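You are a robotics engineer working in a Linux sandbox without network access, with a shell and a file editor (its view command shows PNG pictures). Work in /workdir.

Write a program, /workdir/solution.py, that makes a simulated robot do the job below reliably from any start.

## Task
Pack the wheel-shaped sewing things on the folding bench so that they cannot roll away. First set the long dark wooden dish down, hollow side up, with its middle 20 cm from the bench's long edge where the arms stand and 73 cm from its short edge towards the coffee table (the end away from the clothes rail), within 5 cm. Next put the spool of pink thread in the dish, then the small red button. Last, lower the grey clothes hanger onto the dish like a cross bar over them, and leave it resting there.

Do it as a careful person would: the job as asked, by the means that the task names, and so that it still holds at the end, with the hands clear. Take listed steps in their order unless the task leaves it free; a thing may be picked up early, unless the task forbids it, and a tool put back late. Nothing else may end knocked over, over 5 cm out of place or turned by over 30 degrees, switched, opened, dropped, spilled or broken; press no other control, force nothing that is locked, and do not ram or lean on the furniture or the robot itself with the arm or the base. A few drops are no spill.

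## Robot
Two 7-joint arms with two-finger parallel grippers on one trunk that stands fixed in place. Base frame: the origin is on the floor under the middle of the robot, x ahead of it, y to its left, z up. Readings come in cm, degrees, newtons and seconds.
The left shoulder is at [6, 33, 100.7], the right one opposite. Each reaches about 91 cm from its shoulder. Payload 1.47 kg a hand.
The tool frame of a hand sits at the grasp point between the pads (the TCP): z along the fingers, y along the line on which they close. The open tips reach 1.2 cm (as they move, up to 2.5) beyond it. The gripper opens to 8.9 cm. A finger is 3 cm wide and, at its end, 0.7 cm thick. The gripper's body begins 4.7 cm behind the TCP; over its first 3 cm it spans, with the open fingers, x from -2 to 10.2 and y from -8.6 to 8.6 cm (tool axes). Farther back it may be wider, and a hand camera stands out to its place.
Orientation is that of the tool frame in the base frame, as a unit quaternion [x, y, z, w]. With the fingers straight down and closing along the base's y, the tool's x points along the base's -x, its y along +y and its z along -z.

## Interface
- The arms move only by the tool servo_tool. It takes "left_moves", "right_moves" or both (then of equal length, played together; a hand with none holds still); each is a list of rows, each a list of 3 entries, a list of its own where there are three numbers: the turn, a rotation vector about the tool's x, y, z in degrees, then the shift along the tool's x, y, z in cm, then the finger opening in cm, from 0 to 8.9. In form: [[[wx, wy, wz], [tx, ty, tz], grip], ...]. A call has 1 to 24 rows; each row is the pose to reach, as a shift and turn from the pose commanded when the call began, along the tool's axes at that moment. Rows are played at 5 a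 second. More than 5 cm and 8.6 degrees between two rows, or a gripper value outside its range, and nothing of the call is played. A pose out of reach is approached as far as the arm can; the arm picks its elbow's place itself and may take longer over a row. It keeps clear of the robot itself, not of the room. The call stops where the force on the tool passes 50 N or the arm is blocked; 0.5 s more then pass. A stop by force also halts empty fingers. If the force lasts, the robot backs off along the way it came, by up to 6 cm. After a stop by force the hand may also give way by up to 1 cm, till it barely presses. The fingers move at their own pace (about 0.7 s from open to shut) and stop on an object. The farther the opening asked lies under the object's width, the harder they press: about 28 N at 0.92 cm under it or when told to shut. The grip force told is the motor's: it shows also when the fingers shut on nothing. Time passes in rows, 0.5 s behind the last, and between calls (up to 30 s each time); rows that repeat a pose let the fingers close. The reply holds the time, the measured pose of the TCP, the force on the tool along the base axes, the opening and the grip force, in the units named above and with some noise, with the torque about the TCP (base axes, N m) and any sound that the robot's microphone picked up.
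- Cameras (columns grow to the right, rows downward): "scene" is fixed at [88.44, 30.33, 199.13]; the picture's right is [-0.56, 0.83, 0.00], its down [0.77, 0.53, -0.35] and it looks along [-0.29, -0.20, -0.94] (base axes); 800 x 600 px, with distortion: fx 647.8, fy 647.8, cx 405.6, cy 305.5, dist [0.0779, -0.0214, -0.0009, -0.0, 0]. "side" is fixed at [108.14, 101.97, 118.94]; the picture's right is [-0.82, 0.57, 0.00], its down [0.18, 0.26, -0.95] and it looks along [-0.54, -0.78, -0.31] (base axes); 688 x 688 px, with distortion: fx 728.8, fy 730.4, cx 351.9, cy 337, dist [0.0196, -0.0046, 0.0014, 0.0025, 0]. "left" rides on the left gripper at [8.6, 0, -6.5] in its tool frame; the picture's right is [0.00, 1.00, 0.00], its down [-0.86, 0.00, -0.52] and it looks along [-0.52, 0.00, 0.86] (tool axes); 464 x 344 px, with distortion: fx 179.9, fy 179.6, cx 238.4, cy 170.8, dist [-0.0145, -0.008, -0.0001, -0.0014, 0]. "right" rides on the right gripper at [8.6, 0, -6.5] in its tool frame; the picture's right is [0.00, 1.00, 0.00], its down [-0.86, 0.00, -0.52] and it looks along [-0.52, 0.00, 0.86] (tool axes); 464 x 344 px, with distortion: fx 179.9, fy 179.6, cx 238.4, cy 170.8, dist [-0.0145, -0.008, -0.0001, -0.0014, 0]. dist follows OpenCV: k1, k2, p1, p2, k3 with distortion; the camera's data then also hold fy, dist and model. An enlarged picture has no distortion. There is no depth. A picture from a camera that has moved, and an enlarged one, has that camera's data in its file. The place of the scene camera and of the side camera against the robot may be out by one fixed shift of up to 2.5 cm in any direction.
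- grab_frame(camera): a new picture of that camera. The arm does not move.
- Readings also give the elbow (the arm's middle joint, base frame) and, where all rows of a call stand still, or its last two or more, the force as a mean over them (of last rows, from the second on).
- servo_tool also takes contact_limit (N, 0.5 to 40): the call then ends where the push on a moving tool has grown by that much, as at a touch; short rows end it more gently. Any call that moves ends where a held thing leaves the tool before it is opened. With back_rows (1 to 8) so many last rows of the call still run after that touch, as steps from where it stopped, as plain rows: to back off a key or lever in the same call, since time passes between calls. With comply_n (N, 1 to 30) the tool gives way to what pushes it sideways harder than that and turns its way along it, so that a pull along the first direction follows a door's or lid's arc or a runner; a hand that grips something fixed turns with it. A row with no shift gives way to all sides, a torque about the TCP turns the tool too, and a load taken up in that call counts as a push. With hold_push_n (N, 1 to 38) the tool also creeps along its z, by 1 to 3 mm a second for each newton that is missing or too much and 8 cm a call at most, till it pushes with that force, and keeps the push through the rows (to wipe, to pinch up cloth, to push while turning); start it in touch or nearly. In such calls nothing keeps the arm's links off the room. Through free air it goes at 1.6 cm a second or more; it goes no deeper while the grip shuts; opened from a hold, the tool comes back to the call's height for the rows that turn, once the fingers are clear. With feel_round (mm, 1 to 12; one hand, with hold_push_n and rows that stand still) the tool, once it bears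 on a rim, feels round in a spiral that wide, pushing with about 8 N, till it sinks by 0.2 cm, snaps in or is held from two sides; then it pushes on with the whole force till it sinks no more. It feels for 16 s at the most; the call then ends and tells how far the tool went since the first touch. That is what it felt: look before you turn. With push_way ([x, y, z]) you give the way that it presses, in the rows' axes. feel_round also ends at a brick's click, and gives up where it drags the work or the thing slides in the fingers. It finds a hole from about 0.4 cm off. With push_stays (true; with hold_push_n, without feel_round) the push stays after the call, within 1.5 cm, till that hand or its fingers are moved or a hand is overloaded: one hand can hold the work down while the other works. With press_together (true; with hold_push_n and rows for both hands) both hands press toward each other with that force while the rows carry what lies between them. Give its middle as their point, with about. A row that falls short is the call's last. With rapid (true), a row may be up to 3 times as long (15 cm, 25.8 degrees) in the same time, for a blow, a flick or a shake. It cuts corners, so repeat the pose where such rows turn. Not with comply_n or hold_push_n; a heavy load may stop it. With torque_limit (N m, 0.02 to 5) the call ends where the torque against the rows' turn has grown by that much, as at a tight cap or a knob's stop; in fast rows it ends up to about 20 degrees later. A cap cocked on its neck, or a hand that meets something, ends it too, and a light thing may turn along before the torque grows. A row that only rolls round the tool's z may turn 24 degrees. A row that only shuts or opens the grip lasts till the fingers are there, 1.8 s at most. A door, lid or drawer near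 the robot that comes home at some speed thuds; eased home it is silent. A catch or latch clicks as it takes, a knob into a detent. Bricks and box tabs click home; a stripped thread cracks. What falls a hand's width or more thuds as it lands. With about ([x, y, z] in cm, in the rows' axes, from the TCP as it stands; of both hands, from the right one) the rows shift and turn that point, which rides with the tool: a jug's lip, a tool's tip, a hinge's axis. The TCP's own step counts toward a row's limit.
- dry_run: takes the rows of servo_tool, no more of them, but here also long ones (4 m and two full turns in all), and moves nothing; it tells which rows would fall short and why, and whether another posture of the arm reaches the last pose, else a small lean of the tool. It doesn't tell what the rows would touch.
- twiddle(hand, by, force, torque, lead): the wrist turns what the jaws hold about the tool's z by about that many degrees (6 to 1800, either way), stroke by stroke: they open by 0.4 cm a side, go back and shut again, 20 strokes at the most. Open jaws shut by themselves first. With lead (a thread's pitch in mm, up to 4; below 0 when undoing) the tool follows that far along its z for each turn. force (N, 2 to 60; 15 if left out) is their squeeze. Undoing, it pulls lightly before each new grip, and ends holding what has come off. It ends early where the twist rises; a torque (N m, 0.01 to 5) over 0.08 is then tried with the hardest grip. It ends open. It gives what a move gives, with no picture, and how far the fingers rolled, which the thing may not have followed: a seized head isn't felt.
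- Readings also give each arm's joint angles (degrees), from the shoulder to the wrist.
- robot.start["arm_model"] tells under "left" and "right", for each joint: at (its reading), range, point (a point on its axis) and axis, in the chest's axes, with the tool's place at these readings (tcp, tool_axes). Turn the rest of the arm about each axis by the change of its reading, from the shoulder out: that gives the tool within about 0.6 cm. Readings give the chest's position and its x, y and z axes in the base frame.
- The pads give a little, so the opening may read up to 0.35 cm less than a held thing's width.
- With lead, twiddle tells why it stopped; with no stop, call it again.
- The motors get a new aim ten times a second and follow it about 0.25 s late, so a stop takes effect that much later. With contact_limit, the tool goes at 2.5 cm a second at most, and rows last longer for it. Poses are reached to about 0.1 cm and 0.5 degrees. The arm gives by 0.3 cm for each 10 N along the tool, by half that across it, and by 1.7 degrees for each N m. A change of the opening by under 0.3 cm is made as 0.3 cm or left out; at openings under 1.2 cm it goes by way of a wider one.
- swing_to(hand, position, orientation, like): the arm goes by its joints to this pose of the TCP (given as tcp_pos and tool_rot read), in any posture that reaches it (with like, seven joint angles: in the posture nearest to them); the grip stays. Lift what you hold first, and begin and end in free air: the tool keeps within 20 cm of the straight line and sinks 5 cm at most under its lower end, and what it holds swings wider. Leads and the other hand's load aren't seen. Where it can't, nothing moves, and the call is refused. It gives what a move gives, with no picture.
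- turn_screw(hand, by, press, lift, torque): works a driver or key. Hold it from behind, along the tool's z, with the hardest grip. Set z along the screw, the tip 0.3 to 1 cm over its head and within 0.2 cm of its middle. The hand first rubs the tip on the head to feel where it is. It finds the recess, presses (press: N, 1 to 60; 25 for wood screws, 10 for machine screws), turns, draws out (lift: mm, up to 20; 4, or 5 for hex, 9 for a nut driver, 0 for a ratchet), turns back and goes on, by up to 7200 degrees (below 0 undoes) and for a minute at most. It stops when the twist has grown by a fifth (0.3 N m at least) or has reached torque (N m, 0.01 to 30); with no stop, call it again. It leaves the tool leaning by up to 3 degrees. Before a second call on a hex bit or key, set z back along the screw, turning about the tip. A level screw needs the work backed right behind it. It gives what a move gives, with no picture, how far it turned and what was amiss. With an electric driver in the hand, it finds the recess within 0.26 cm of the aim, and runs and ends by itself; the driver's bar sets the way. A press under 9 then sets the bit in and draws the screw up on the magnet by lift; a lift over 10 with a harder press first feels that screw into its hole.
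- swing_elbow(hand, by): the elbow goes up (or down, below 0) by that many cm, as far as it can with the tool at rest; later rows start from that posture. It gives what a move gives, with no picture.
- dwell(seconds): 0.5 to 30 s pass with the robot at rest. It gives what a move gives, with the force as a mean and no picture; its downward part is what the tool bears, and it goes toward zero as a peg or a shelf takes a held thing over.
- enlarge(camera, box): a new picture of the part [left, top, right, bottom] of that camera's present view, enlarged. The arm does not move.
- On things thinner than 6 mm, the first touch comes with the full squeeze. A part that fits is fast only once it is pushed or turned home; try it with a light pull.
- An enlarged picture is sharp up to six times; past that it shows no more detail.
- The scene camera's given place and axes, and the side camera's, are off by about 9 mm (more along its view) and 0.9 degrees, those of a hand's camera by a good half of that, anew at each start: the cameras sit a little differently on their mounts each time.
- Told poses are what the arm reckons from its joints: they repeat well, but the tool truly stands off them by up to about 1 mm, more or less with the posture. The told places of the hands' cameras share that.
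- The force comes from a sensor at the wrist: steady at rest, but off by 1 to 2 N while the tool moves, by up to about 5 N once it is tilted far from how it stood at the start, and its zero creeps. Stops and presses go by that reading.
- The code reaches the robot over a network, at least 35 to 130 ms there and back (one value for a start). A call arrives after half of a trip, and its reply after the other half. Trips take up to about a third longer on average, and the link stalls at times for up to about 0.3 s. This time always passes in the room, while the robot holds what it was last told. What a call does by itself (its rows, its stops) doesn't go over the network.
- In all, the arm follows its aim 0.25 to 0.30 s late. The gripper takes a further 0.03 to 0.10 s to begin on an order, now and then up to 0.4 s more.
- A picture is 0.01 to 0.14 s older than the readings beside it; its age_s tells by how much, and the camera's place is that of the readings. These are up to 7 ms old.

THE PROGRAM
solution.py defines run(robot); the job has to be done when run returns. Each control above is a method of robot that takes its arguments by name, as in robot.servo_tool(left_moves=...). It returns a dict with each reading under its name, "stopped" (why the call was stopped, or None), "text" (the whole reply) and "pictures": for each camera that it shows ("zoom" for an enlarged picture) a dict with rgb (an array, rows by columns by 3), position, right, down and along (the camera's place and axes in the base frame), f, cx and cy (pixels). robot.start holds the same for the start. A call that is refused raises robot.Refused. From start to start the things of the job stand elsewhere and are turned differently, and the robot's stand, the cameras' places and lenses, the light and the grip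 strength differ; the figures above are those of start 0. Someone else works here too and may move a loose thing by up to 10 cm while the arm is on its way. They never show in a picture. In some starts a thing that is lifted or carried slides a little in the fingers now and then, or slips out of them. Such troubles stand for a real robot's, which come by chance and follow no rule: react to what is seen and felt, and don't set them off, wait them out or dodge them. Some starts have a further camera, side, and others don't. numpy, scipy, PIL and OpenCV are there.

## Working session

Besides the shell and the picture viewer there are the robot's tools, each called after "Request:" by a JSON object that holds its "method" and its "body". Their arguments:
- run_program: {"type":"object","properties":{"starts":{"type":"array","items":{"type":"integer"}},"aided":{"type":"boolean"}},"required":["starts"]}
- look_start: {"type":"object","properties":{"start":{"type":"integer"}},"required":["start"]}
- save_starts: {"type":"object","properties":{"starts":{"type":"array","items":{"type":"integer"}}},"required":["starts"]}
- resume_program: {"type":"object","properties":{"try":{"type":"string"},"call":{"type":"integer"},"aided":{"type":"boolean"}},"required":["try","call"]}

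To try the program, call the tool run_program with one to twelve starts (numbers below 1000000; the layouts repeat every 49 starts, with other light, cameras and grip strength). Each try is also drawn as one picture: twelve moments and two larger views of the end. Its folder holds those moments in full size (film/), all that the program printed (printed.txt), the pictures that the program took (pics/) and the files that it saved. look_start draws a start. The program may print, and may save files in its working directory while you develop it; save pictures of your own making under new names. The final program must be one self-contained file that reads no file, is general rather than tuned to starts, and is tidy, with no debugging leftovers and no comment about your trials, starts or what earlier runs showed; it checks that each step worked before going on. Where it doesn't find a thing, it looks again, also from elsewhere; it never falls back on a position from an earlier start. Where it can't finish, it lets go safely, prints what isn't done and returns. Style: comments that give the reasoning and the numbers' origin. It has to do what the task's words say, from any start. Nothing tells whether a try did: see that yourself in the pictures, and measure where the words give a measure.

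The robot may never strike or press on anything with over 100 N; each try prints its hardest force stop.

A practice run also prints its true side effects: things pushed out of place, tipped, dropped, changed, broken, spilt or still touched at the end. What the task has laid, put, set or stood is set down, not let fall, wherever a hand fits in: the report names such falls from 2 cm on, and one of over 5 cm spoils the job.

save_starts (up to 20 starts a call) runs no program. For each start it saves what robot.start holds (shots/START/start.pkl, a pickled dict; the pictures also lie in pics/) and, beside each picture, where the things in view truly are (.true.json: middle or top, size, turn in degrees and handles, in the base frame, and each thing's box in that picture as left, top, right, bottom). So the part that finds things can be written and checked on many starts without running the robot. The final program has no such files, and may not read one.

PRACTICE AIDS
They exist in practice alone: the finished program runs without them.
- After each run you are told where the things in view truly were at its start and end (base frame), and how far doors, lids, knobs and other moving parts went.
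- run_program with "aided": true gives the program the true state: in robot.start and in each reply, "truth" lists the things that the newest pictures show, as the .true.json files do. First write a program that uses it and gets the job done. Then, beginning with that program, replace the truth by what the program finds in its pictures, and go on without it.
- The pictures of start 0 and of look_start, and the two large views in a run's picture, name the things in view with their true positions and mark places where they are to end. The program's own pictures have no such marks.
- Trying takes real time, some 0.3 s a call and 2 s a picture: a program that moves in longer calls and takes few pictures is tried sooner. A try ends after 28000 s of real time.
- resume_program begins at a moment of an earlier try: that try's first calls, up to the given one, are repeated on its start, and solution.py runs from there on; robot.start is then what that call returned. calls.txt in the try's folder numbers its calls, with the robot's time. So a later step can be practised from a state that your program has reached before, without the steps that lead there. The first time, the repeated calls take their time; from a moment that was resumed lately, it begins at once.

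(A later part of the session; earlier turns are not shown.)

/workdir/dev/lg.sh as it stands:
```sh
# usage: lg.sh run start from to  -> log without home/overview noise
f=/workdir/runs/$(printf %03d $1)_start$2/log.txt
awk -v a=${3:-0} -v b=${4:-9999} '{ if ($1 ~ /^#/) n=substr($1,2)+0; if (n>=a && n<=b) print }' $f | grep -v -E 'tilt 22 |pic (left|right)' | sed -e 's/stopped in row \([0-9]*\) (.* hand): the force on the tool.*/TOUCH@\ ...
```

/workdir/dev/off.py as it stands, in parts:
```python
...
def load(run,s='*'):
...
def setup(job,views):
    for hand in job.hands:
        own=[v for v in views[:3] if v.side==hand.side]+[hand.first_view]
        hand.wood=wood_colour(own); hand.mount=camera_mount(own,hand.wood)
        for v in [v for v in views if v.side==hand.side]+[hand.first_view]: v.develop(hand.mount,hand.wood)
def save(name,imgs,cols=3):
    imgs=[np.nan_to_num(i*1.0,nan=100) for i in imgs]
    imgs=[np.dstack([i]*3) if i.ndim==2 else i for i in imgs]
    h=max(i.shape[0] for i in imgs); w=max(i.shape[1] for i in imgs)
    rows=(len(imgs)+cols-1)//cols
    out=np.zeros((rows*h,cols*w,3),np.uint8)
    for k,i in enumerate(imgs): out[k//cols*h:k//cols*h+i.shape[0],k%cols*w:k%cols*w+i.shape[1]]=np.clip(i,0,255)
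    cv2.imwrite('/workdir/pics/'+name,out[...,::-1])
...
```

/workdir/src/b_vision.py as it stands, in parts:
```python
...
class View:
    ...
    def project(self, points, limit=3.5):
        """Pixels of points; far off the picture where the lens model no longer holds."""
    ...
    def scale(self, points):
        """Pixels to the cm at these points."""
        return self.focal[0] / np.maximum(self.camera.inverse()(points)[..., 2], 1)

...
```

```bash
cd /workdir && sh dev/lg.sh 13 24 | grep -v snap | grep -A22 'PLAN.*hanger' | cut -c1-190
```

```text
PLAN (1.6s) hanger right cost 16 from [66.32, -53.43, 78.61] yaw -62 tilt 0 to [64.48, -53.76, 77.92] yaw -62 tilt 0 on False
   #110 t218.8 swing right [66.33, -53.37, 96.24] yaw -62 tilt 0 F[0.4, -0.2, 0.0] w8.88 q[-18, 35, -1, 70, 0, 76, 43] 
   #111 t221.2 servo right [66.25, -53.38, 84.55] yaw -63 tilt 0 F[0.3, -0.3, -0.4] w2.6 q[-18, 39, -1, 82, 1, 59, 43] 
  CHECK hanger [64.42, -45.0, 76.54] yaw 90.1 tilt 0.0 raised False | err [0.22, -0.0] z 76.4 yaw -90.0 tilt 90
   #113 t222.8 servo right [65.92, -53.54, 84.61] yaw -62 tilt 0 F[0.3, -0.4, -0.1] w2.6 q[-18, 39, -1, 82, 1, 59, 42] 
   #114 t228.0 servo right [65.82, -53.49, 78.6] yaw -62 tilt 0 F[0.5, -0.1, 0.0] w2.6 q[-18, 44, -2, 85, 1, 52, 43] TOUCH@23
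   #115 t229.5 servo right [65.83, -53.49, 78.6] yaw -62 tilt 0 F[0.6, -0.1, 0.0] w2.6 q[-18, 44, -2, 85, 1, 52, 43] 
      ~~ clothes hanger [64.2, -45.0, 76.4] yaw -90.0 tilt 90 -> [63.9, -45.1, 76.4] yaw -89.0 tilt 90
   #116 t230.9 servo right [65.83, -53.49, 78.6] yaw -62 tilt 0 F[0.5, -0.2, -0.1] w0.72 q[-18, 44, -2, 84, 1, 52, 43] 
   #117 t233.4 servo right [65.81, -53.48, 83.65] yaw -62 tilt 0 F[0.5, -0.3, -0.8] w0.72 q[-17, 39, -2, 83, 1, 58, 43] held [-8.35, -2.16, 2.23] tilt 90 
   #118 t234.9 servo right [64.46, -53.79, 82.95] yaw -63 tilt 0 F[0.7, -0.1, -0.7] w0.72 q[-18, 37, -2, 88, 1, 55, 42] held [-8.31, -2.23, 2.31] tilt 90 
   #119 t236.3 servo right [64.42, -53.71, 82.9] yaw -62 tilt 0 F[0.6, -0.1, -1.1] w0.72 q[-18, 37, -2, 87, 2, 56, 41] held [-8.36, -2.15, 2.26] tilt 90 
   #120 t241.9 servo right [64.48, -53.77, 78.6] yaw -63 tilt 0 F[0.6, -0.3, -0.3] w0.72 q[-18, 41, -2, 89, 2, 50, 42] held [-8.3, -2.21, 2.15] tilt 90 TOUCH@24
   #121 t243.1 servo right [64.48, -53.78, 78.62] yaw -63 tilt 0 F[0.5, -0.5, 0.4] w2.08 q[-18, 41, -2, 89, 2, 50, 42] 
   #122 t245.4 servo right [64.44, -53.81, 84.61] yaw -63 tilt 0 F[0.4, -0.3, -0.1] w2.08 q[-17, 36, -3, 87, 2, 57, 42] 
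   #123 t248.3 servo right [64.46, -53.82, 96.16] yaw -63 tilt 0 F[0.5, -0.1, -0.1] w2.08 q[-17, 31, -4, 76, 1, 74, 42] 
   #124 t249.9 servo right [64.46, -53.82, 96.16] yaw -63 tilt 0 F[0.6, -0.1, -0.1] w8.85 q[-17, 31, -4, 76, 1, 74, 42] 
FOUND (1.9s)
  dish [77.76, 2.38, 76.19] yaw 87.5 | err [0.66, -0.12] z 80.6 yaw 88.0 tilt 0
  spool [77.86, 2.52, 80.44] yaw 0.0 ON sc 1.68 | err [0.66, 0.02] z 80.3 yaw -169.0 tilt 4
  button [78.11, 0.14, 78.58] yaw 0.0 ON sc 1.26 | err [0.71, 0.24] z 78.5 yaw 165.0 tilt 10
  hanger [63.24, -45.29, 76.54] yaw 90.9 tilt 0.0 raised False | err [0.64, 0.11] z 76.4 yaw -89.0 tilt 90
PLAN (0.7s) hanger right cost 44 from [74.0, -45.74, 78.91] yaw 91 tilt 15 to [76.76, -5.94, 83.82] yaw -3 tilt 15 on True
   #131 t263.2 swing right [69.12, -44.7, 96.17] yaw 91 tilt 15 F[0.7, 0.3, -0.3] w8.85 q[-18, 40, 4, 61, 12, 83, -108] 
   #132 t265.9 servo right [73.95, -45.73, 84.88] yaw 91 tilt 15 F[0.6, 0.2, -0.1] w2.55 q[-17, 60, 4, 45, 11, 80, -108] 
  CHECK hanger [62.79, -45.28, 76.54] yaw 91.0 tilt 0.0 raised False | err [0.19, 0.12] z 76.4 yaw -89.0 tilt 90
   #134 t268.4 servo right [73.59, -45.88, 85.05] yaw 91 tilt 15 F[0.4, -0.2, -0.3] w2.55 q[-17, 59, 4, 48, 11, 78, -109] 
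   #135 t273.5 servo right [73.49, -45.76, 78.93] yaw 91 tilt 15 F[0.5, -0.3, 0.4] w2.55 q[-17, 61, 4, 52, 11, 71, -110] TOUCH@22
   #136 t275.0 servo right [73.49, -45.76, 78.93] yaw 91 tilt 15 F[0.3, 0.0, 0.1] w2.55 q[-17, 62, 4, 52, 11, 71, -110] 
   #137 t276.2 servo right [73.5, -45.77, 78.93] yaw 91 tilt 15 F[0.8, 0.0, -0.3] w0.72 q[-17, 62, 4, 52, 11, 72, -110] 
   #138 t279.7 servo right [73.48, -45.71, 89.43] yaw 91 tilt 15 F[0.5, 0.1, -1.0] w0.72 q[-17, 59, 5, 40, 10, 86, -107] held [-0.22, -10.65, 2.75] tilt 90 
   #139 t285.2 servo right [76.4, -8.46, 88.68] yaw 3 tilt 15 F[0.8, -0.2, -0.7] w0.72 q[27, 52, -13, 58, 8, 56, 14] held [-0.24, -10.53, 2.79] tilt 90 
   #140 t286.5 servo right [76.74, -5.88, 88.84] yaw -2 tilt 15 F[0.6, -0.1, -1.0] w0.72 q[29, 58, -14, 48, 7, 62, 22] held [-0.27, -10.59, 2.74] tilt 90 
  AIM shift [-0.39, 0.12, -0.0] grip change [0.53, 1.44]
   #143 t288.5 servo right [76.06, -5.3, 88.83] yaw -4 tilt 14 F[0.9, -0.3, -0.8] w0.72 q[30, 58, -15, 47, 7, 64, 26] held [-0.28, -10.58, 2.78] tilt 91 
   #144 t293.9 servo right [76.12, -5.15, 84.16] yaw -4 tilt 15 F[0.4, -0.3, -0.1] w0.72 q[31, 60, -15, 51, 6, 57, 26] held [-0.17, -10.55, 2.57] tilt 90 
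   #145 t295.6 servo right [76.09, -5.32, 83.65] yaw -4 tilt 14 F[0.5, 0.2, 0.1] w0.72 q[30, 60, -15, 52, 7, 57, 26] held [-0.07, -10.61, 2.33] tilt 89 TOUCH@5
   #146 t296.8 servo right [76.09, -5.32, 83.65] yaw -4 tilt 14 F[0.6, -0.3, -0.3] w2.08 q[30, 60, -15, 52, 7, 57, 26] 
   #147 t299.1 servo right [76.11, -5.38, 89.63] yaw -4 tilt 14 F[0.6, 0.5, -0.4] w2.08 q[30, 58, -15, 45, 6, 65, 26] 
   #148 t301.0 servo right [73.32, -6.41, 96.16] yaw -4 tilt 14 F[0.6, 0.0, -0.6] w2.08 q[32, 46, -16, 56, 5, 67, 25] 
   #149 t302.4 servo right [73.32, -6.41, 96.19] yaw -4 tilt 14 F[0.3, 0.0, -0.6] w8.88 q[32, 46, -16, 56, 5, 67, 25] 
FOUND (2.5s)
  dish [77.73, 2.36, 76.19] yaw 87.4 | err [0.63, -0.14] z 80.6 yaw 88.0 tilt 0
  spool [77.82, 2.52, 80.44] yaw 0.0 ON sc 1.68 | err [0.62, 0.02] z 80.3 yaw -169.0 tilt 4
  button [78.03, -0.02, 78.59] yaw 0.0 ON sc 1.31 | err [0.63, 0.08] z 78.5 yaw 165.0 tilt 10
```

```bash
cd /workdir && sh dev/lg.sh 14 15 60 400 | grep -v snap | grep -v -E '^  (dish|hanger)' | sed -e 's/q\[[^]]*\]//' | cut -c1-170
```

```text
FOUND (1.5s)
  spool [58.37, -13.09, 78.23] yaw 0.0 sc 2.06 | err [0.37, -0.09] z 78.1 yaw 76.0 tilt 0
  button [52.03, -5.12, 76.28] yaw 0.0 sc 1.43 | err [0.43, -0.02] z 76.2 yaw 12.0 tilt 0
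PLAN (0.3s) spool right cost 11 from [57.65, -13.51, 79.68] yaw 30 tilt 20 to [67.58, 5.95, 81.83] yaw 32 tilt 20 on True
   #64 t127.6 swing right [57.66, -13.68, 96.08] yaw 30 tilt 20 F[0.2, 0.0, 0.3] w8.89  
      ~~ thread spool [58.0, -13.0, 78.1] yaw 76.0 tilt 0 -> [56.0, -21.2, 78.1] yaw 79.0 tilt 0
   #65 t130.9 servo right [57.65, -13.38, 85.71] yaw 30 tilt 20 F[0.3, -0.1, 0.4] w4.6  
Looking again: the spool has been moved.
   #67 t133.1 servo right [57.68, -13.28, 90.72] yaw 30 tilt 20 F[0.0, -0.1, 0.1] w4.6  
   #68 t134.8 servo right [57.64, -13.26, 96.09] yaw 30 tilt 20 F[-0.1, -0.2, 0.2] w4.6  
   #69 t136.2 servo right [57.65, -13.27, 96.1] yaw 30 tilt 20 F[0.1, -0.2, 0.2] w8.89  
FOUND (1.4s)
  spool [56.55, -21.35, 78.23] yaw 0.0 sc 1.62 | err [0.55, -0.15] z 78.1 yaw 79.0 tilt 0
  button [51.98, -5.1, 76.28] yaw 0.0 sc 1.45 | err [0.38, 0.0] z 76.2 yaw 12.0 tilt 0
PLAN (0.1s) spool left cost 9 from [56.1, -20.91, 79.62] yaw -45 tilt 15 to [67.73, 6.69, 81.77] yaw -28 tilt 15 on True
   #76 t148.5 swing left [56.18, -20.78, 96.2] yaw -45 tilt 15 F[0.3, 0.7, 0.6] w8.89  
   #77 t151.7 servo left [55.98, -21.0, 85.52] yaw -45 tilt 15 F[0.5, 0.5, 0.7] w4.6  
  CHECK spool [56.01, -21.16, 78.23] yaw 0.0 sc 0.79 | err [0.01, 0.04] z 78.1 yaw 79.0 tilt 0
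   #79 t153.4 servo left [55.57, -20.76, 85.6] yaw -45 tilt 15 F[0.5, 0.6, 0.5] w4.6  
   #80 t158.1 servo left [55.58, -20.67, 79.61] yaw -45 tilt 15 F[0.4, 0.4, 0.5] w4.6  
   #81 t159.9 servo left [55.56, -20.66, 79.6] yaw -45 tilt 15 F[0.6, 0.5, 0.6] w2.73  
   #82 t161.6 servo left [55.56, -20.64, 80.67] yaw -45 tilt 15 F[0.3, 0.6, 0.3] w2.73  held [0.37, 0.01, 1.62] tilt 0 
   #83 t164.5 servo left [56.89, -2.73, 80.53] yaw -33 tilt 15 F[0.1, 0.4, 0.7] w1.83  held [7.71, -3.12, 5.36] tilt 90 stopped in row 11 (left hand): the held thing left
Looking again: the thing has left the fingers.
      ~~ thread spool [66.0, -5.0, 77.4] yaw 30.0 tilt 90 -> [67.2, -4.3, 77.4] yaw 31.0 tilt 90
   #84 t166.5 servo left [56.9, -2.72, 85.6] yaw -33 tilt 15 F[0.3, 0.6, 0.6] w1.83  
   #85 t168.6 servo left [56.9, -2.69, 96.04] yaw -33 tilt 15 F[0.4, 0.4, 0.3] w1.83  
   #86 t170.3 servo left [56.91, -2.7, 96.01] yaw -33 tilt 15 F[0.4, 0.3, 0.4] w8.89  
FOUND (1.4s)
  spool [62.42, -71.64, 77.48] yaw 80.3 LYING sc 0.79 | err [-4.78, -67.34] z 77.4 yaw 31.0 tilt 90
  button [52.0, -5.14, 76.28] yaw 0.0 sc 1.42 | err [0.4, -0.04] z 76.2 yaw 12.0 tilt 0
PLAN (0.0s) spool right cost 11 from [61.84, -71.54, 79.19] yaw -10 tilt 15 to [67.7, 6.39, 81.34] yaw 2 tilt 15 on True
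   #93 t181.8 swing right [61.83, -71.57, 96.12] yaw -10 tilt 15 F[-0.3, 0.0, 1.0] w8.89  
   #94 t185.0 servo right [61.84, -71.56, 85.2] yaw -9 tilt 15 F[-0.2, -0.1, 0.7] w6.08  
Looking again: the spool has been moved.
   #96 t187.5 servo right [61.87, -71.57, 90.2] yaw -9 tilt 15 F[0.0, 0.2, 0.1] w6.08  
   #97 t189.2 servo right [61.86, -71.5, 96.02] yaw -9 tilt 15 F[-0.1, 0.2, 0.3] w6.08  
   #98 t190.7 servo right [61.87, -71.5, 96.02] yaw -9 tilt 15 F[-0.1, 0.0, 0.3] w8.89  
FOUND (1.1s)
  spool [69.62, -71.47, 77.48] yaw 98.5 LYING sc 0.50 | err [2.42, -67.17] z 77.4 yaw 31.0 tilt 90
  button [52.0, -5.13, 76.28] yaw 0.0 sc 1.45 | err [0.4, -0.03] z 76.2 yaw 12.0 tilt 0
PLAN (0.0s) spool right cost 12 from [69.04, -71.56, 79.19] yaw 8 tilt 15 to [67.67, 6.37, 81.34] yaw 3 tilt 15 on True
   #105 t201.6 swing right [67.38, -70.45, 96.15] yaw 9 tilt 15 F[-0.4, -0.1, 0.5] w8.89  
   #106 t204.1 servo right [69.04, -71.59, 85.11] yaw 8 tilt 15 F[-0.3, -0.2, 0.0] w6.08  
Looking again: the spool has been moved.
   #108 t206.7 servo right [68.98, -71.59, 90.19] yaw 8 tilt 15 F[-0.2, 0.0, 0.2] w6.08  
   #109 t208.5 servo right [67.24, -70.53, 96.03] yaw 8 tilt 15 F[-0.1, -0.4, 0.2] w6.08  
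   #110 t210.0 servo right [67.25, -70.53, 96.04] yaw 8 tilt 15 F[-0.2, -0.4, 0.3] w8.89  
FOUND (1.1s)
  spool [70.29, -71.23, 77.48] yaw 101.5 LYING sc 0.52 | err [3.09, -66.93] z 77.4 yaw 31.0 tilt 90
  button [52.01, -5.14, 76.28] yaw 0.0 sc 1.45 | err [0.41, -0.04] z 76.2 yaw 12.0 tilt 0
PLAN (0.0s) spool right cost 35 from [69.52, -71.38, 79.25] yaw 11 tilt 20 to [67.49, 6.4, 81.4] yaw 2 tilt 20 on True
   #117 t220.3 swing right [68.72, -70.9, 96.01] yaw 11 tilt 20 F[-0.3, 0.2, 0.5] w8.89  
   #118 t222.8 servo right [69.5, -71.41, 85.3] yaw 12 tilt 20 F[0.2, -0.2, 0.6] w6.08  
Looking again: the spool has been moved.
   #120 t225.3 servo right [69.51, -71.4, 90.33] yaw 12 tilt 20 F[-0.5, 0.2, 0.5] w6.08  
   #121 t227.7 servo right [68.68, -70.83, 96.02] yaw 12 tilt 20 F[-0.3, -0.2, 0.4] w6.08  
   #122 t230.0 servo right [68.68, -70.84, 96.1] yaw 12 tilt 20 F[-0.1, 0.0, 0.4] w8.89  
FOUND (1.1s)
  spool [62.31, -71.7, 77.48] yaw -101.7 LYING sc 0.86 | err [-4.89, -67.4] z 77.4 yaw 31.0 tilt 90
  button [52.02, -5.13, 76.28] yaw 0.0 sc 1.43 | err [0.42, -0.03] z 76.2 yaw 12.0 tilt 0
PLAN (0.0s) spool right cost 31 from [61.73, -71.58, 79.19] yaw -12 tilt 15 to [67.7, 6.4, 81.34] yaw 2 tilt 15 on True
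   #129 t240.2 swing right [61.84, -71.44, 96.14] yaw -11 tilt 15 F[-0.6, -0.4, 0.5] w8.89  
   #130 t243.4 servo right [61.58, -71.71, 85.2] yaw -12 tilt 15 F[-0.2, -0.1, 0.6] w6.08  
Looking again: the spool is no longer where it was.
   #132 t245.8 servo right [61.62, -71.71, 90.21] yaw -12 tilt 15 F[-0.2, 0.2, 0.3] w6.08  
   #133 t247.7 servo right [61.58, -71.75, 96.07] yaw -12 tilt 15 F[-0.1, 0.2, 0.3] w6.08  
   #134 t248.9 servo right [61.61, -71.76, 95.99] yaw -12 tilt 15 F[-0.3, 0.0, 0.4] w8.89  
   #141 t258.8 swing left [65.32, 12.23, 103.54] yaw -0 tilt 15 F[-0.2, 0.3, 0.8] w8.89  
   #144 t262.9 swing right [65.42, -12.0, 103.4] yaw 0 tilt 15 F[-0.1, -0.3, 0.5] w8.89  
FOUND (2.6s)
  spool [58.07, 32.18, 78.23] yaw 0.0 sc 0.80 | err [-9.13, 36.48] z 77.4 yaw 31.0 tilt 90
  button [51.95, -5.07, 76.28] yaw 0.0 sc 2.38 | err [0.35, 0.03] z 76.2 yaw 12.0 tilt 0
PLAN (0.2s) spool left cost 8 from [57.66, 32.07, 79.53] yaw 15 tilt 10 to [67.84, 6.52, 81.68] yaw -13 tilt 10 on True
   #147 t268.0 swing left [57.69, 31.99, 96.03] yaw 15 tilt 10 F[0.2, 0.4, 0.9] w8.89  
   #148 t271.3 servo left [57.68, 32.17, 85.62] yaw 15 tilt 10 F[0.0, 0.3, 0.6] w4.6  
Looking again: the spool is no longer where it was.
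   #150 t273.7 servo left [57.65, 32.13, 90.62] yaw 15 tilt 10 F[0.0, 0.1, 0.5] w4.6  
   #151 t276.2 servo left [57.64, 32.15, 96.03] yaw 15 tilt 10 F[-0.2, 0.2, 0.7] w4.6  
   #152 t277.6 servo left [57.64, 32.15, 96.02] yaw 15 tilt 10 F[-0.1, 0.0, 0.6] w8.89  
   #159 t287.1 swing left [65.36, 12.16, 103.5] yaw -0 tilt 15 F[0.1, 0.1, 0.9] w8.89  
   #162 t291.2 swing right [65.39, -12.23, 103.45] yaw -0 tilt 15 F[-0.3, -0.2, 0.7] w8.89  
   #165 t297.8 swing left [48.67, 12.01, 95.18] yaw 0 tilt 55 F[0.2, 1.0, 1.0] w8.89  
   #168 t304.3 swing right [48.68, -12.02, 95.14] yaw 0 tilt 55 F[0.4, 0.0, 1.1] w8.89  
FOUND (5.6s)
  spool [73.35, 27.16, 78.23] yaw 0.0 sc 0.90 | err [6.15, 31.46] z 77.4 yaw 31.0 tilt 90
  button [51.97, -5.07, 76.28] yaw 0.0 sc 2.86 | err [0.37, 0.03] z 76.2 yaw 12.0 tilt 0
PLAN (0.3s) spool left cost 35 from [73.56, 27.22, 79.43] yaw 15 tilt 5 to [68.42, 6.52, 81.58] yaw 47 tilt 5 on True
   #171 t314.0 swing left [69.59, 27.69, 96.06] yaw 15 tilt 5 F[-0.1, 0.4, 0.3] w8.89  
   #172 t317.2 servo left [73.54, 27.04, 85.49] yaw 15 tilt 5 F[0.2, 0.3, 0.2] w4.64  
Looking again: the spool is no longer where it was.
   #174 t319.5 servo left [73.54, 27.05, 90.46] yaw 15 tilt 5 F[0.2, 0.5, 0.1] w4.64  
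   #175 t321.5 servo left [69.52, 27.41, 96.1] yaw 15 tilt 5 F[0.1, 0.3, 0.3] w4.64  
   #176 t323.0 servo left [69.53, 27.41, 96.09] yaw 15 tilt 5 F[0.1, 0.3, 0.2] w8.89  
FOUND (1.1s)
  spool [63.35, -72.21, 77.48] yaw -73.4 LYING sc 0.82 | err [-3.85, -67.91] z 77.4 yaw 31.0 tilt 90
  button [52.08, -5.12, 76.28] yaw 0.0 sc 1.43 | err [0.48, -0.02] z 76.2 yaw 12.0 tilt 0
PLAN (0.0s) spool right cost 13 from [62.78, -72.38, 79.19] yaw 17 tilt 15 to [67.69, 6.4, 81.34] yaw 2 tilt 15 on True
   #183 t333.4 swing right [62.81, -72.35, 96.0] yaw 17 tilt 15 F[-0.6, -0.4, 0.5] w8.89  
   #184 t336.6 servo right [62.8, -72.39, 85.28] yaw 17 tilt 15 F[-0.3, -0.1, 0.6] w6.08  
Looking again: the spool has been moved.
   #186 t339.1 servo right [62.75, -72.48, 90.26] yaw 17 tilt 15 F[-0.4, -0.2, 0.5] w6.08  
   #187 t340.8 servo right [62.73, -72.45, 96.15] yaw 17 tilt 15 F[-0.4, -0.2, 0.1] w6.08  
   #188 t342.0 servo right [62.73, -72.45, 96.13] yaw 17 tilt 15 F[-0.5, -0.1, 0.2] w8.89  
FOUND (1.1s)
  spool [62.45, -71.75, 77.48] yaw -97.6 LYING sc 0.78 | err [-4.75, -67.45] z 77.4 yaw 31.0 tilt 90
  button [52.02, -5.14, 76.28] yaw 0.0 sc 1.42 | err [0.42, -0.04] z 76.2 yaw 12.0 tilt 0
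PLAN (0.0s) spool right cost 56 from [61.48, -71.62, 79.3] yaw -8 tilt 25 to [67.3, 6.37, 81.45] yaw 2 tilt 25 on True
   #195 t352.1 swing right [61.51, -71.54, 96.23] yaw -8 tilt 25 F[-0.3, 0.1, 0.4] w8.89  
   #196 t355.3 servo right [61.39, -71.7, 85.09] yaw -8 tilt 25 F[-0.3, -0.2, 0.8] w6.08  
Looking again: the spool has been moved.
   #198 t357.9 servo right [61.4, -71.69, 90.15] yaw -8 tilt 25 F[-0.3, -0.2, 0.5] w6.08  
   #199 t359.6 servo right [61.36, -71.71, 96.1] yaw -8 tilt 25 F[-0.6, -0.2, 0.3] w6.08  
   #200 t361.1 servo right [61.37, -71.71, 96.09] yaw -8 tilt 25 F[-0.6, -0.1, 0.3] w8.89  
   #207 t370.6 swing left [65.26, 11.96, 103.49] yaw 0 tilt 15 F[0.1, 0.3, 0.8] w8.89  
   #210 t374.7 swing right [65.41, -11.91, 103.35] yaw -0 tilt 15 F[-0.4, 0.0, 0.2] w8.89  
   #213 t381.4 swing left [48.57, 11.94, 95.22] yaw 0 tilt 55 F[0.4, 1.3, 0.9] w8.89  
   #216 t387.3 swing right [48.75, -11.88, 95.13] yaw 0 tilt 55 F[0.5, 0.6, 1.1] w8.89  
   #219 t394.7 swing left [49.93, 57.94, 105.45] yaw 0 tilt 25 F[0.6, 0.6, 0.8] w8.89  
   #222 t398.8 swing right [49.97, -58.07, 105.38] yaw 0 tilt 25 F[-0.5, -0.1, 0.7] w8.89  
Stopped, for the button is nowhere to be seen. Not in place: spool, button, hanger
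```

```bash
cd /workdir && sh dev/lg.sh 14 14 135 400 | grep -v snap | grep -v -E '^  (hanger)' | sed -e 's/q\[[^]]*\]//' | cut -c1-170; for s in 10 12 13 16 17; do echo == $s; sh dev/lg.sh 14 $s | grep -B9 'did not close' | grep -E 'CHECK|~~'; done
```

```text
   #135 t248.7 servo left [62.56, -2.71, 85.52] yaw -0 tilt 5 F[0.6, -0.5, 0.6] w4.59  
  CHECK spool [62.97, -2.51, 78.23] yaw 0.0 sc 0.61 | err [0.07, -0.11] z 78.1 yaw -33.0 tilt 0
   #137 t250.5 servo left [62.69, -2.46, 85.4] yaw 0 tilt 5 F[0.2, 0.0, 0.3] w4.59  
   #138 t255.2 servo left [62.73, -2.54, 79.36] yaw -0 tilt 5 F[-0.1, -0.3, -0.5] w4.59  
   #139 t256.6 servo left [62.78, -2.51, 79.46] yaw 0 tilt 5 F[0.8, -0.3, 1.2] w2.71  
   #140 t259.5 servo left [62.8, -2.63, 86.46] yaw -0 tilt 5 F[0.1, -0.3, 0.2] w2.71  held [-0.02, -0.04, 1.36] tilt 0 
   #141 t262.2 servo left [71.1, 7.8, 84.06] yaw -17 tilt 5 F[0.0, 0.2, -0.2] w2.71  held [-0.02, -0.04, 1.36] tilt 0 
  AIM shift [0.32, -0.49, -0.0] grip change [0.0, 0.0]
   #144 t263.9 servo left [71.33, 7.22, 84.11] yaw -18 tilt 5 F[0.1, 0.0, 0.0] w2.71  held [0.05, -0.03, 1.32] tilt 0 
   #145 t267.6 servo left [71.45, 7.2, 81.68] yaw -18 tilt 5 F[0.1, 0.2, 0.4] w2.71  held [0.03, -0.05, 1.29] tilt 0 TOUCH@15
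      ~~ thread spool [71.6, 7.2, 80.4] yaw -51.0 tilt 0 -> [71.6, 7.6, 80.3] yaw -48.0 tilt 9
   #146 t268.9 servo left [71.34, 7.16, 81.68] yaw -18 tilt 5 F[0.0, 0.0, 0.5] w4.59  
   #147 t271.1 servo left [71.35, 7.17, 87.68] yaw -18 tilt 5 F[0.0, -0.3, 0.0] w4.59  
   #148 t273.0 servo left [69.54, 7.94, 96.08] yaw -18 tilt 5 F[0.0, -0.1, 0.0] w4.59  
   #149 t274.5 servo left [69.54, 7.94, 96.09] yaw -18 tilt 5 F[-0.1, -0.1, 0.0] w8.88  
FOUND (2.7s)
  dish [71.24, 7.68, 76.08] yaw 88.1 | err [-0.46, -0.22] z 80.6 yaw -92.0 tilt 0
  spool [71.46, 7.56, 80.33] yaw 0.0 ON sc 2.11 | err [-0.14, -0.04] z 80.3 yaw -48.0 tilt 9
  button [59.94, 14.71, 76.28] yaw 0.0 sc 1.47 | err [-0.16, -0.39] z 76.2 yaw 123.0 tilt 0
PLAN (0.2s) button left cost 37 from [59.94, 14.71, 78.53] yaw 0 tilt 0 to [71.08, 2.76, 81.25] yaw -92 tilt 10 on True
   #156 t286.1 swing left [59.92, 14.63, 96.06] yaw -0 tilt 0 F[0.5, -0.3, 0.3] w8.88  
   #157 t288.6 servo left [59.93, 14.82, 84.6] yaw -0 tilt 0 F[0.1, 0.0, 0.2] w3.73  
  CHECK button [60.26, 14.98, 76.28] yaw 0.0 sc 0.72 | err [0.16, -0.12] z 76.2 yaw 123.0 tilt 0
   #159 t290.2 servo left [60.29, 14.99, 84.49] yaw 0 tilt 0 F[-0.1, -0.6, 0.1] w3.73  
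   #160 t295.5 servo left [60.26, 14.91, 78.47] yaw -0 tilt 0 F[0.2, -0.5, 0.6] w3.73  TOUCH@23
   #161 t296.9 servo left [60.27, 14.91, 78.48] yaw -0 tilt 0 F[0.1, -0.3, 0.4] w3.73  
   #162 t298.2 servo left [60.28, 14.89, 78.57] yaw 0 tilt 0 F[0.8, -0.6, 1.9] w2.15  
   #163 t300.0 servo left [60.21, 14.96, 79.31] yaw 0 tilt 0 F[0.1, -0.4, 0.2] w2.15  held [-0.21, -0.05, 2.41] tilt 0 
   #164 t305.4 servo left [61.05, 3.64, 82.82] yaw -87 tilt 9 F[0.4, -0.2, -0.2] w2.15  held [-0.15, 0.04, 2.43] tilt 9 
   #165 t307.1 servo left [66.45, 2.93, 85.12] yaw -92 tilt 10 F[0.1, 0.1, -0.1] w1.25  held [-1.54, 3.61, 8.8] tilt 0 stopped in row 5 (left hand): the held thing left t
Looking again: the thing has left the fingers.
   #166 t309.1 servo left [66.49, 2.9, 90.16] yaw -92 tilt 10 F[0.0, 0.1, 0.0] w1.25  
   #167 t310.8 servo left [66.41, 2.95, 96.04] yaw -92 tilt 10 F[0.1, -0.3, 0.0] w1.25  
   #168 t312.5 servo left [66.43, 2.96, 96.03] yaw -92 tilt 10 F[0.3, -0.1, -0.2] w8.88  
FOUND (2.4s)
  dish [71.26, 7.67, 76.08] yaw 88.1 | err [-0.44, -0.23] z 80.6 yaw -92.0 tilt 0
  spool [71.49, 7.52, 80.33] yaw 0.0 ON sc 2.08 | err [-0.11, -0.08] z 80.3 yaw -48.0 tilt 9
  button [62.8, 2.56, 76.28] yaw 0.0 sc 0.88 | err [-0.0, -0.44] z 76.2 yaw 36.0 tilt 0
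PLAN (0.4s) spool left cost 3 from [71.29, 7.58, 81.53] yaw -15 tilt 5 to [59.8, 9.05, 79.43] yaw -15 tilt 5 on False
   #175 t324.3 swing left [69.44, 8.24, 96.07] yaw -15 tilt 5 F[0.2, -0.4, 0.1] w8.88  
   #176 t326.6 servo left [71.3, 7.68, 87.5] yaw -15 tilt 5 F[0.1, -0.2, -0.1] w4.65  
  CHECK spool [71.64, 7.62, 80.34] yaw 0.0 ON sc 0.72 | err [0.04, 0.02] z 80.3 yaw -48.0 tilt 9
   #178 t328.4 servo left [71.42, 7.65, 87.57] yaw -15 tilt 5 F[0.4, -0.2, 0.0] w4.65  
   #179 t333.3 servo left [71.4, 7.69, 81.51] yaw -15 tilt 5 F[0.5, -0.1, 0.0] w4.65  
   #180 t335.1 servo left [71.43, 7.66, 81.63] yaw -15 tilt 5 F[-0.2, 0.1, 2.3] w2.71  
   #181 t337.0 servo left [71.46, 7.65, 84.1] yaw -15 tilt 5 F[0.5, -0.2, -0.4] w2.71  held [0.18, 0.18, 1.32] tilt 5 
   #182 t339.7 servo left [59.76, 9.07, 83.53] yaw -15 tilt 5 F[0.3, -0.2, -0.1] w2.71  held [0.09, 0.22, 1.34] tilt 5 
   #183 t341.2 servo left [59.78, 9.08, 83.52] yaw -15 tilt 5 F[0.1, -0.4, -0.1] w2.71  held [0.14, 0.11, 1.34] tilt 5 
   #184 t346.2 servo left [59.82, 9.01, 79.59] yaw -15 tilt 5 F[0.6, -0.2, 0.7] w2.71  held [0.11, 0.15, 1.31] tilt 6 TOUCH@22
      ~~ thread spool [60.0, 8.8, 78.3] yaw -48.0 tilt 6 -> [59.9, 8.6, 78.1] yaw -48.0 tilt 0
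   #185 t347.5 servo left [59.82, 9.01, 79.59] yaw -16 tilt 5 F[0.0, -0.5, 0.2] w4.55  
   #186 t349.8 servo left [59.82, 9.06, 85.58] yaw -16 tilt 5 F[0.2, -0.4, -0.1] w4.55  
   #187 t351.9 servo left [59.76, 8.98, 96.16] yaw -16 tilt 5 F[0.0, -0.2, -0.2] w4.55  
   #188 t353.3 servo left [59.76, 9.04, 96.09] yaw -16 tilt 5 F[0.1, -0.7, -0.2] w8.88  
FOUND (1.6s)
  dish [71.25, 7.68, 76.08] yaw 88.1 | err [-0.45, -0.22] z 80.6 yaw -92.0 tilt 0
  spool [59.75, 8.2, 78.23] yaw 0.0 sc 2.30 | err [-0.15, -0.4] z 78.1 yaw -48.0 tilt 0
  button [62.74, 2.61, 76.28] yaw 0.0 sc 0.95 | err [-0.06, -0.39] z 76.2 yaw 36.0 tilt 0
Stopped, for there is no way to move the dish. Not in place: spool, button, hanger
== 10
  CHECK button [58.09, 22.12, 76.2] yaw 0.0 sc 0.69 | err [0.09, 0.02] z 76.2 yaw -90.0 tilt 0
      ~~ button [58.0, 22.1, 76.2] yaw -90.0 tilt 0 -> [59.7, 31.3, 76.2] yaw -89.0 tilt 0
== 12
  CHECK button [72.49, 6.82, 76.38] yaw 0.0 sc 0.73 | err [0.09, -0.08] z 76.2 yaw -84.0 tilt 0
      ~~ button [72.4, 6.9, 76.2] yaw -84.0 tilt 0 -> [71.3, 0.0, 76.2] yaw -85.0 tilt 0
== 13
      ~~ button [74.3, 0.1, 76.2] yaw 66.0 tilt 0 -> [74.4, 0.7, 76.4] yaw 62.0 tilt 12
      ~~ button [74.4, 0.7, 76.4] yaw 62.0 tilt 12 -> [74.4, 1.0, 76.2] yaw 65.0 tilt 0
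== 16
  CHECK button [52.98, 26.28, 76.13] yaw 0.0 sc 0.71 | err [-0.02, -0.02] z 76.2 yaw -90.0 tilt 0
      ~~ button [53.0, 26.3, 76.2] yaw -90.0 tilt 0 -> [51.9, 18.7, 76.2] yaw -88.0 tilt 0
== 17
  CHECK button [58.16, 20.08, 76.23] yaw 0.0 sc 0.71 | err [0.16, -0.12] z 76.2 yaw -90.0 tilt 0
      ~~ button [58.0, 20.2, 76.2] yaw -90.0 tilt 0 -> [59.8, 12.3, 76.2] yaw -91.0 tilt 0
```

```bash
cd /workdir && grep BENCH runs/014_start15/log.txt; cat > dev/v3.py <<'E'
# usage: v3.py run start n1 n2 ... : whole views with colour maps
import sys; sys.path.insert(0,'/workdir/dev')
from off import *
job,views=load(sys.argv[1],sys.argv[2]); setup(job,views); ns=list(map(int,sys.argv[3:]))
a=[];b=[]
for v in views:
    if v.n not in ns: continue
    im=v.rgb.copy()
    for t in v.truth or []:
        if t['name'] in ('button','thread spool'):
            c=np.array(t['centre']); cv2.circle(im,tuple(np.int32(v.project(c))),int(3.5*v.scale(c)),(0,255,0),1)
    a.append(im); b.append(np.nan_to_num(np.dstack([v.maps['red'],v.maps['white']*.5,v.maps['pink']])*255,nan=100))
save('o.png',a+b,len(a))
E
grep -n 'pic ' runs/014_start15/log.txt | awk '{print $2}' | tr '\n' ' '; python3 dev/v3.py 14 15 88 89 91 95
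```

```text
BENCH (4.1s) [47.75, -65.75, 76.08] 0.0 goal [67.75, 7.25, 76.08] [([-0.02, -0.02, 0.39], [-0.59, 0.0, 0.97]), ([-0.65, 0.81, 1.0], [0.3, -0.0, -0.49])]
#3 #4 #6 #15 #16 #18 #22 #35 #36 #38 #41 #45 #59 #60 #62 #66 #71 #72 #74 #78 #88 #89 #91 #95 #100 #101 #103 #107 #112 #113 #115 #119 #124 #125 #127 #131 #136 #137 #139 #142 #145 #149 #154 #155 #157 #160 #163 #166 #169 #173 #178 #179 #181 #185 #190 #191 #193 #197 #202 #203 #205 #208 #211 #214 #217 #220 #223 
```

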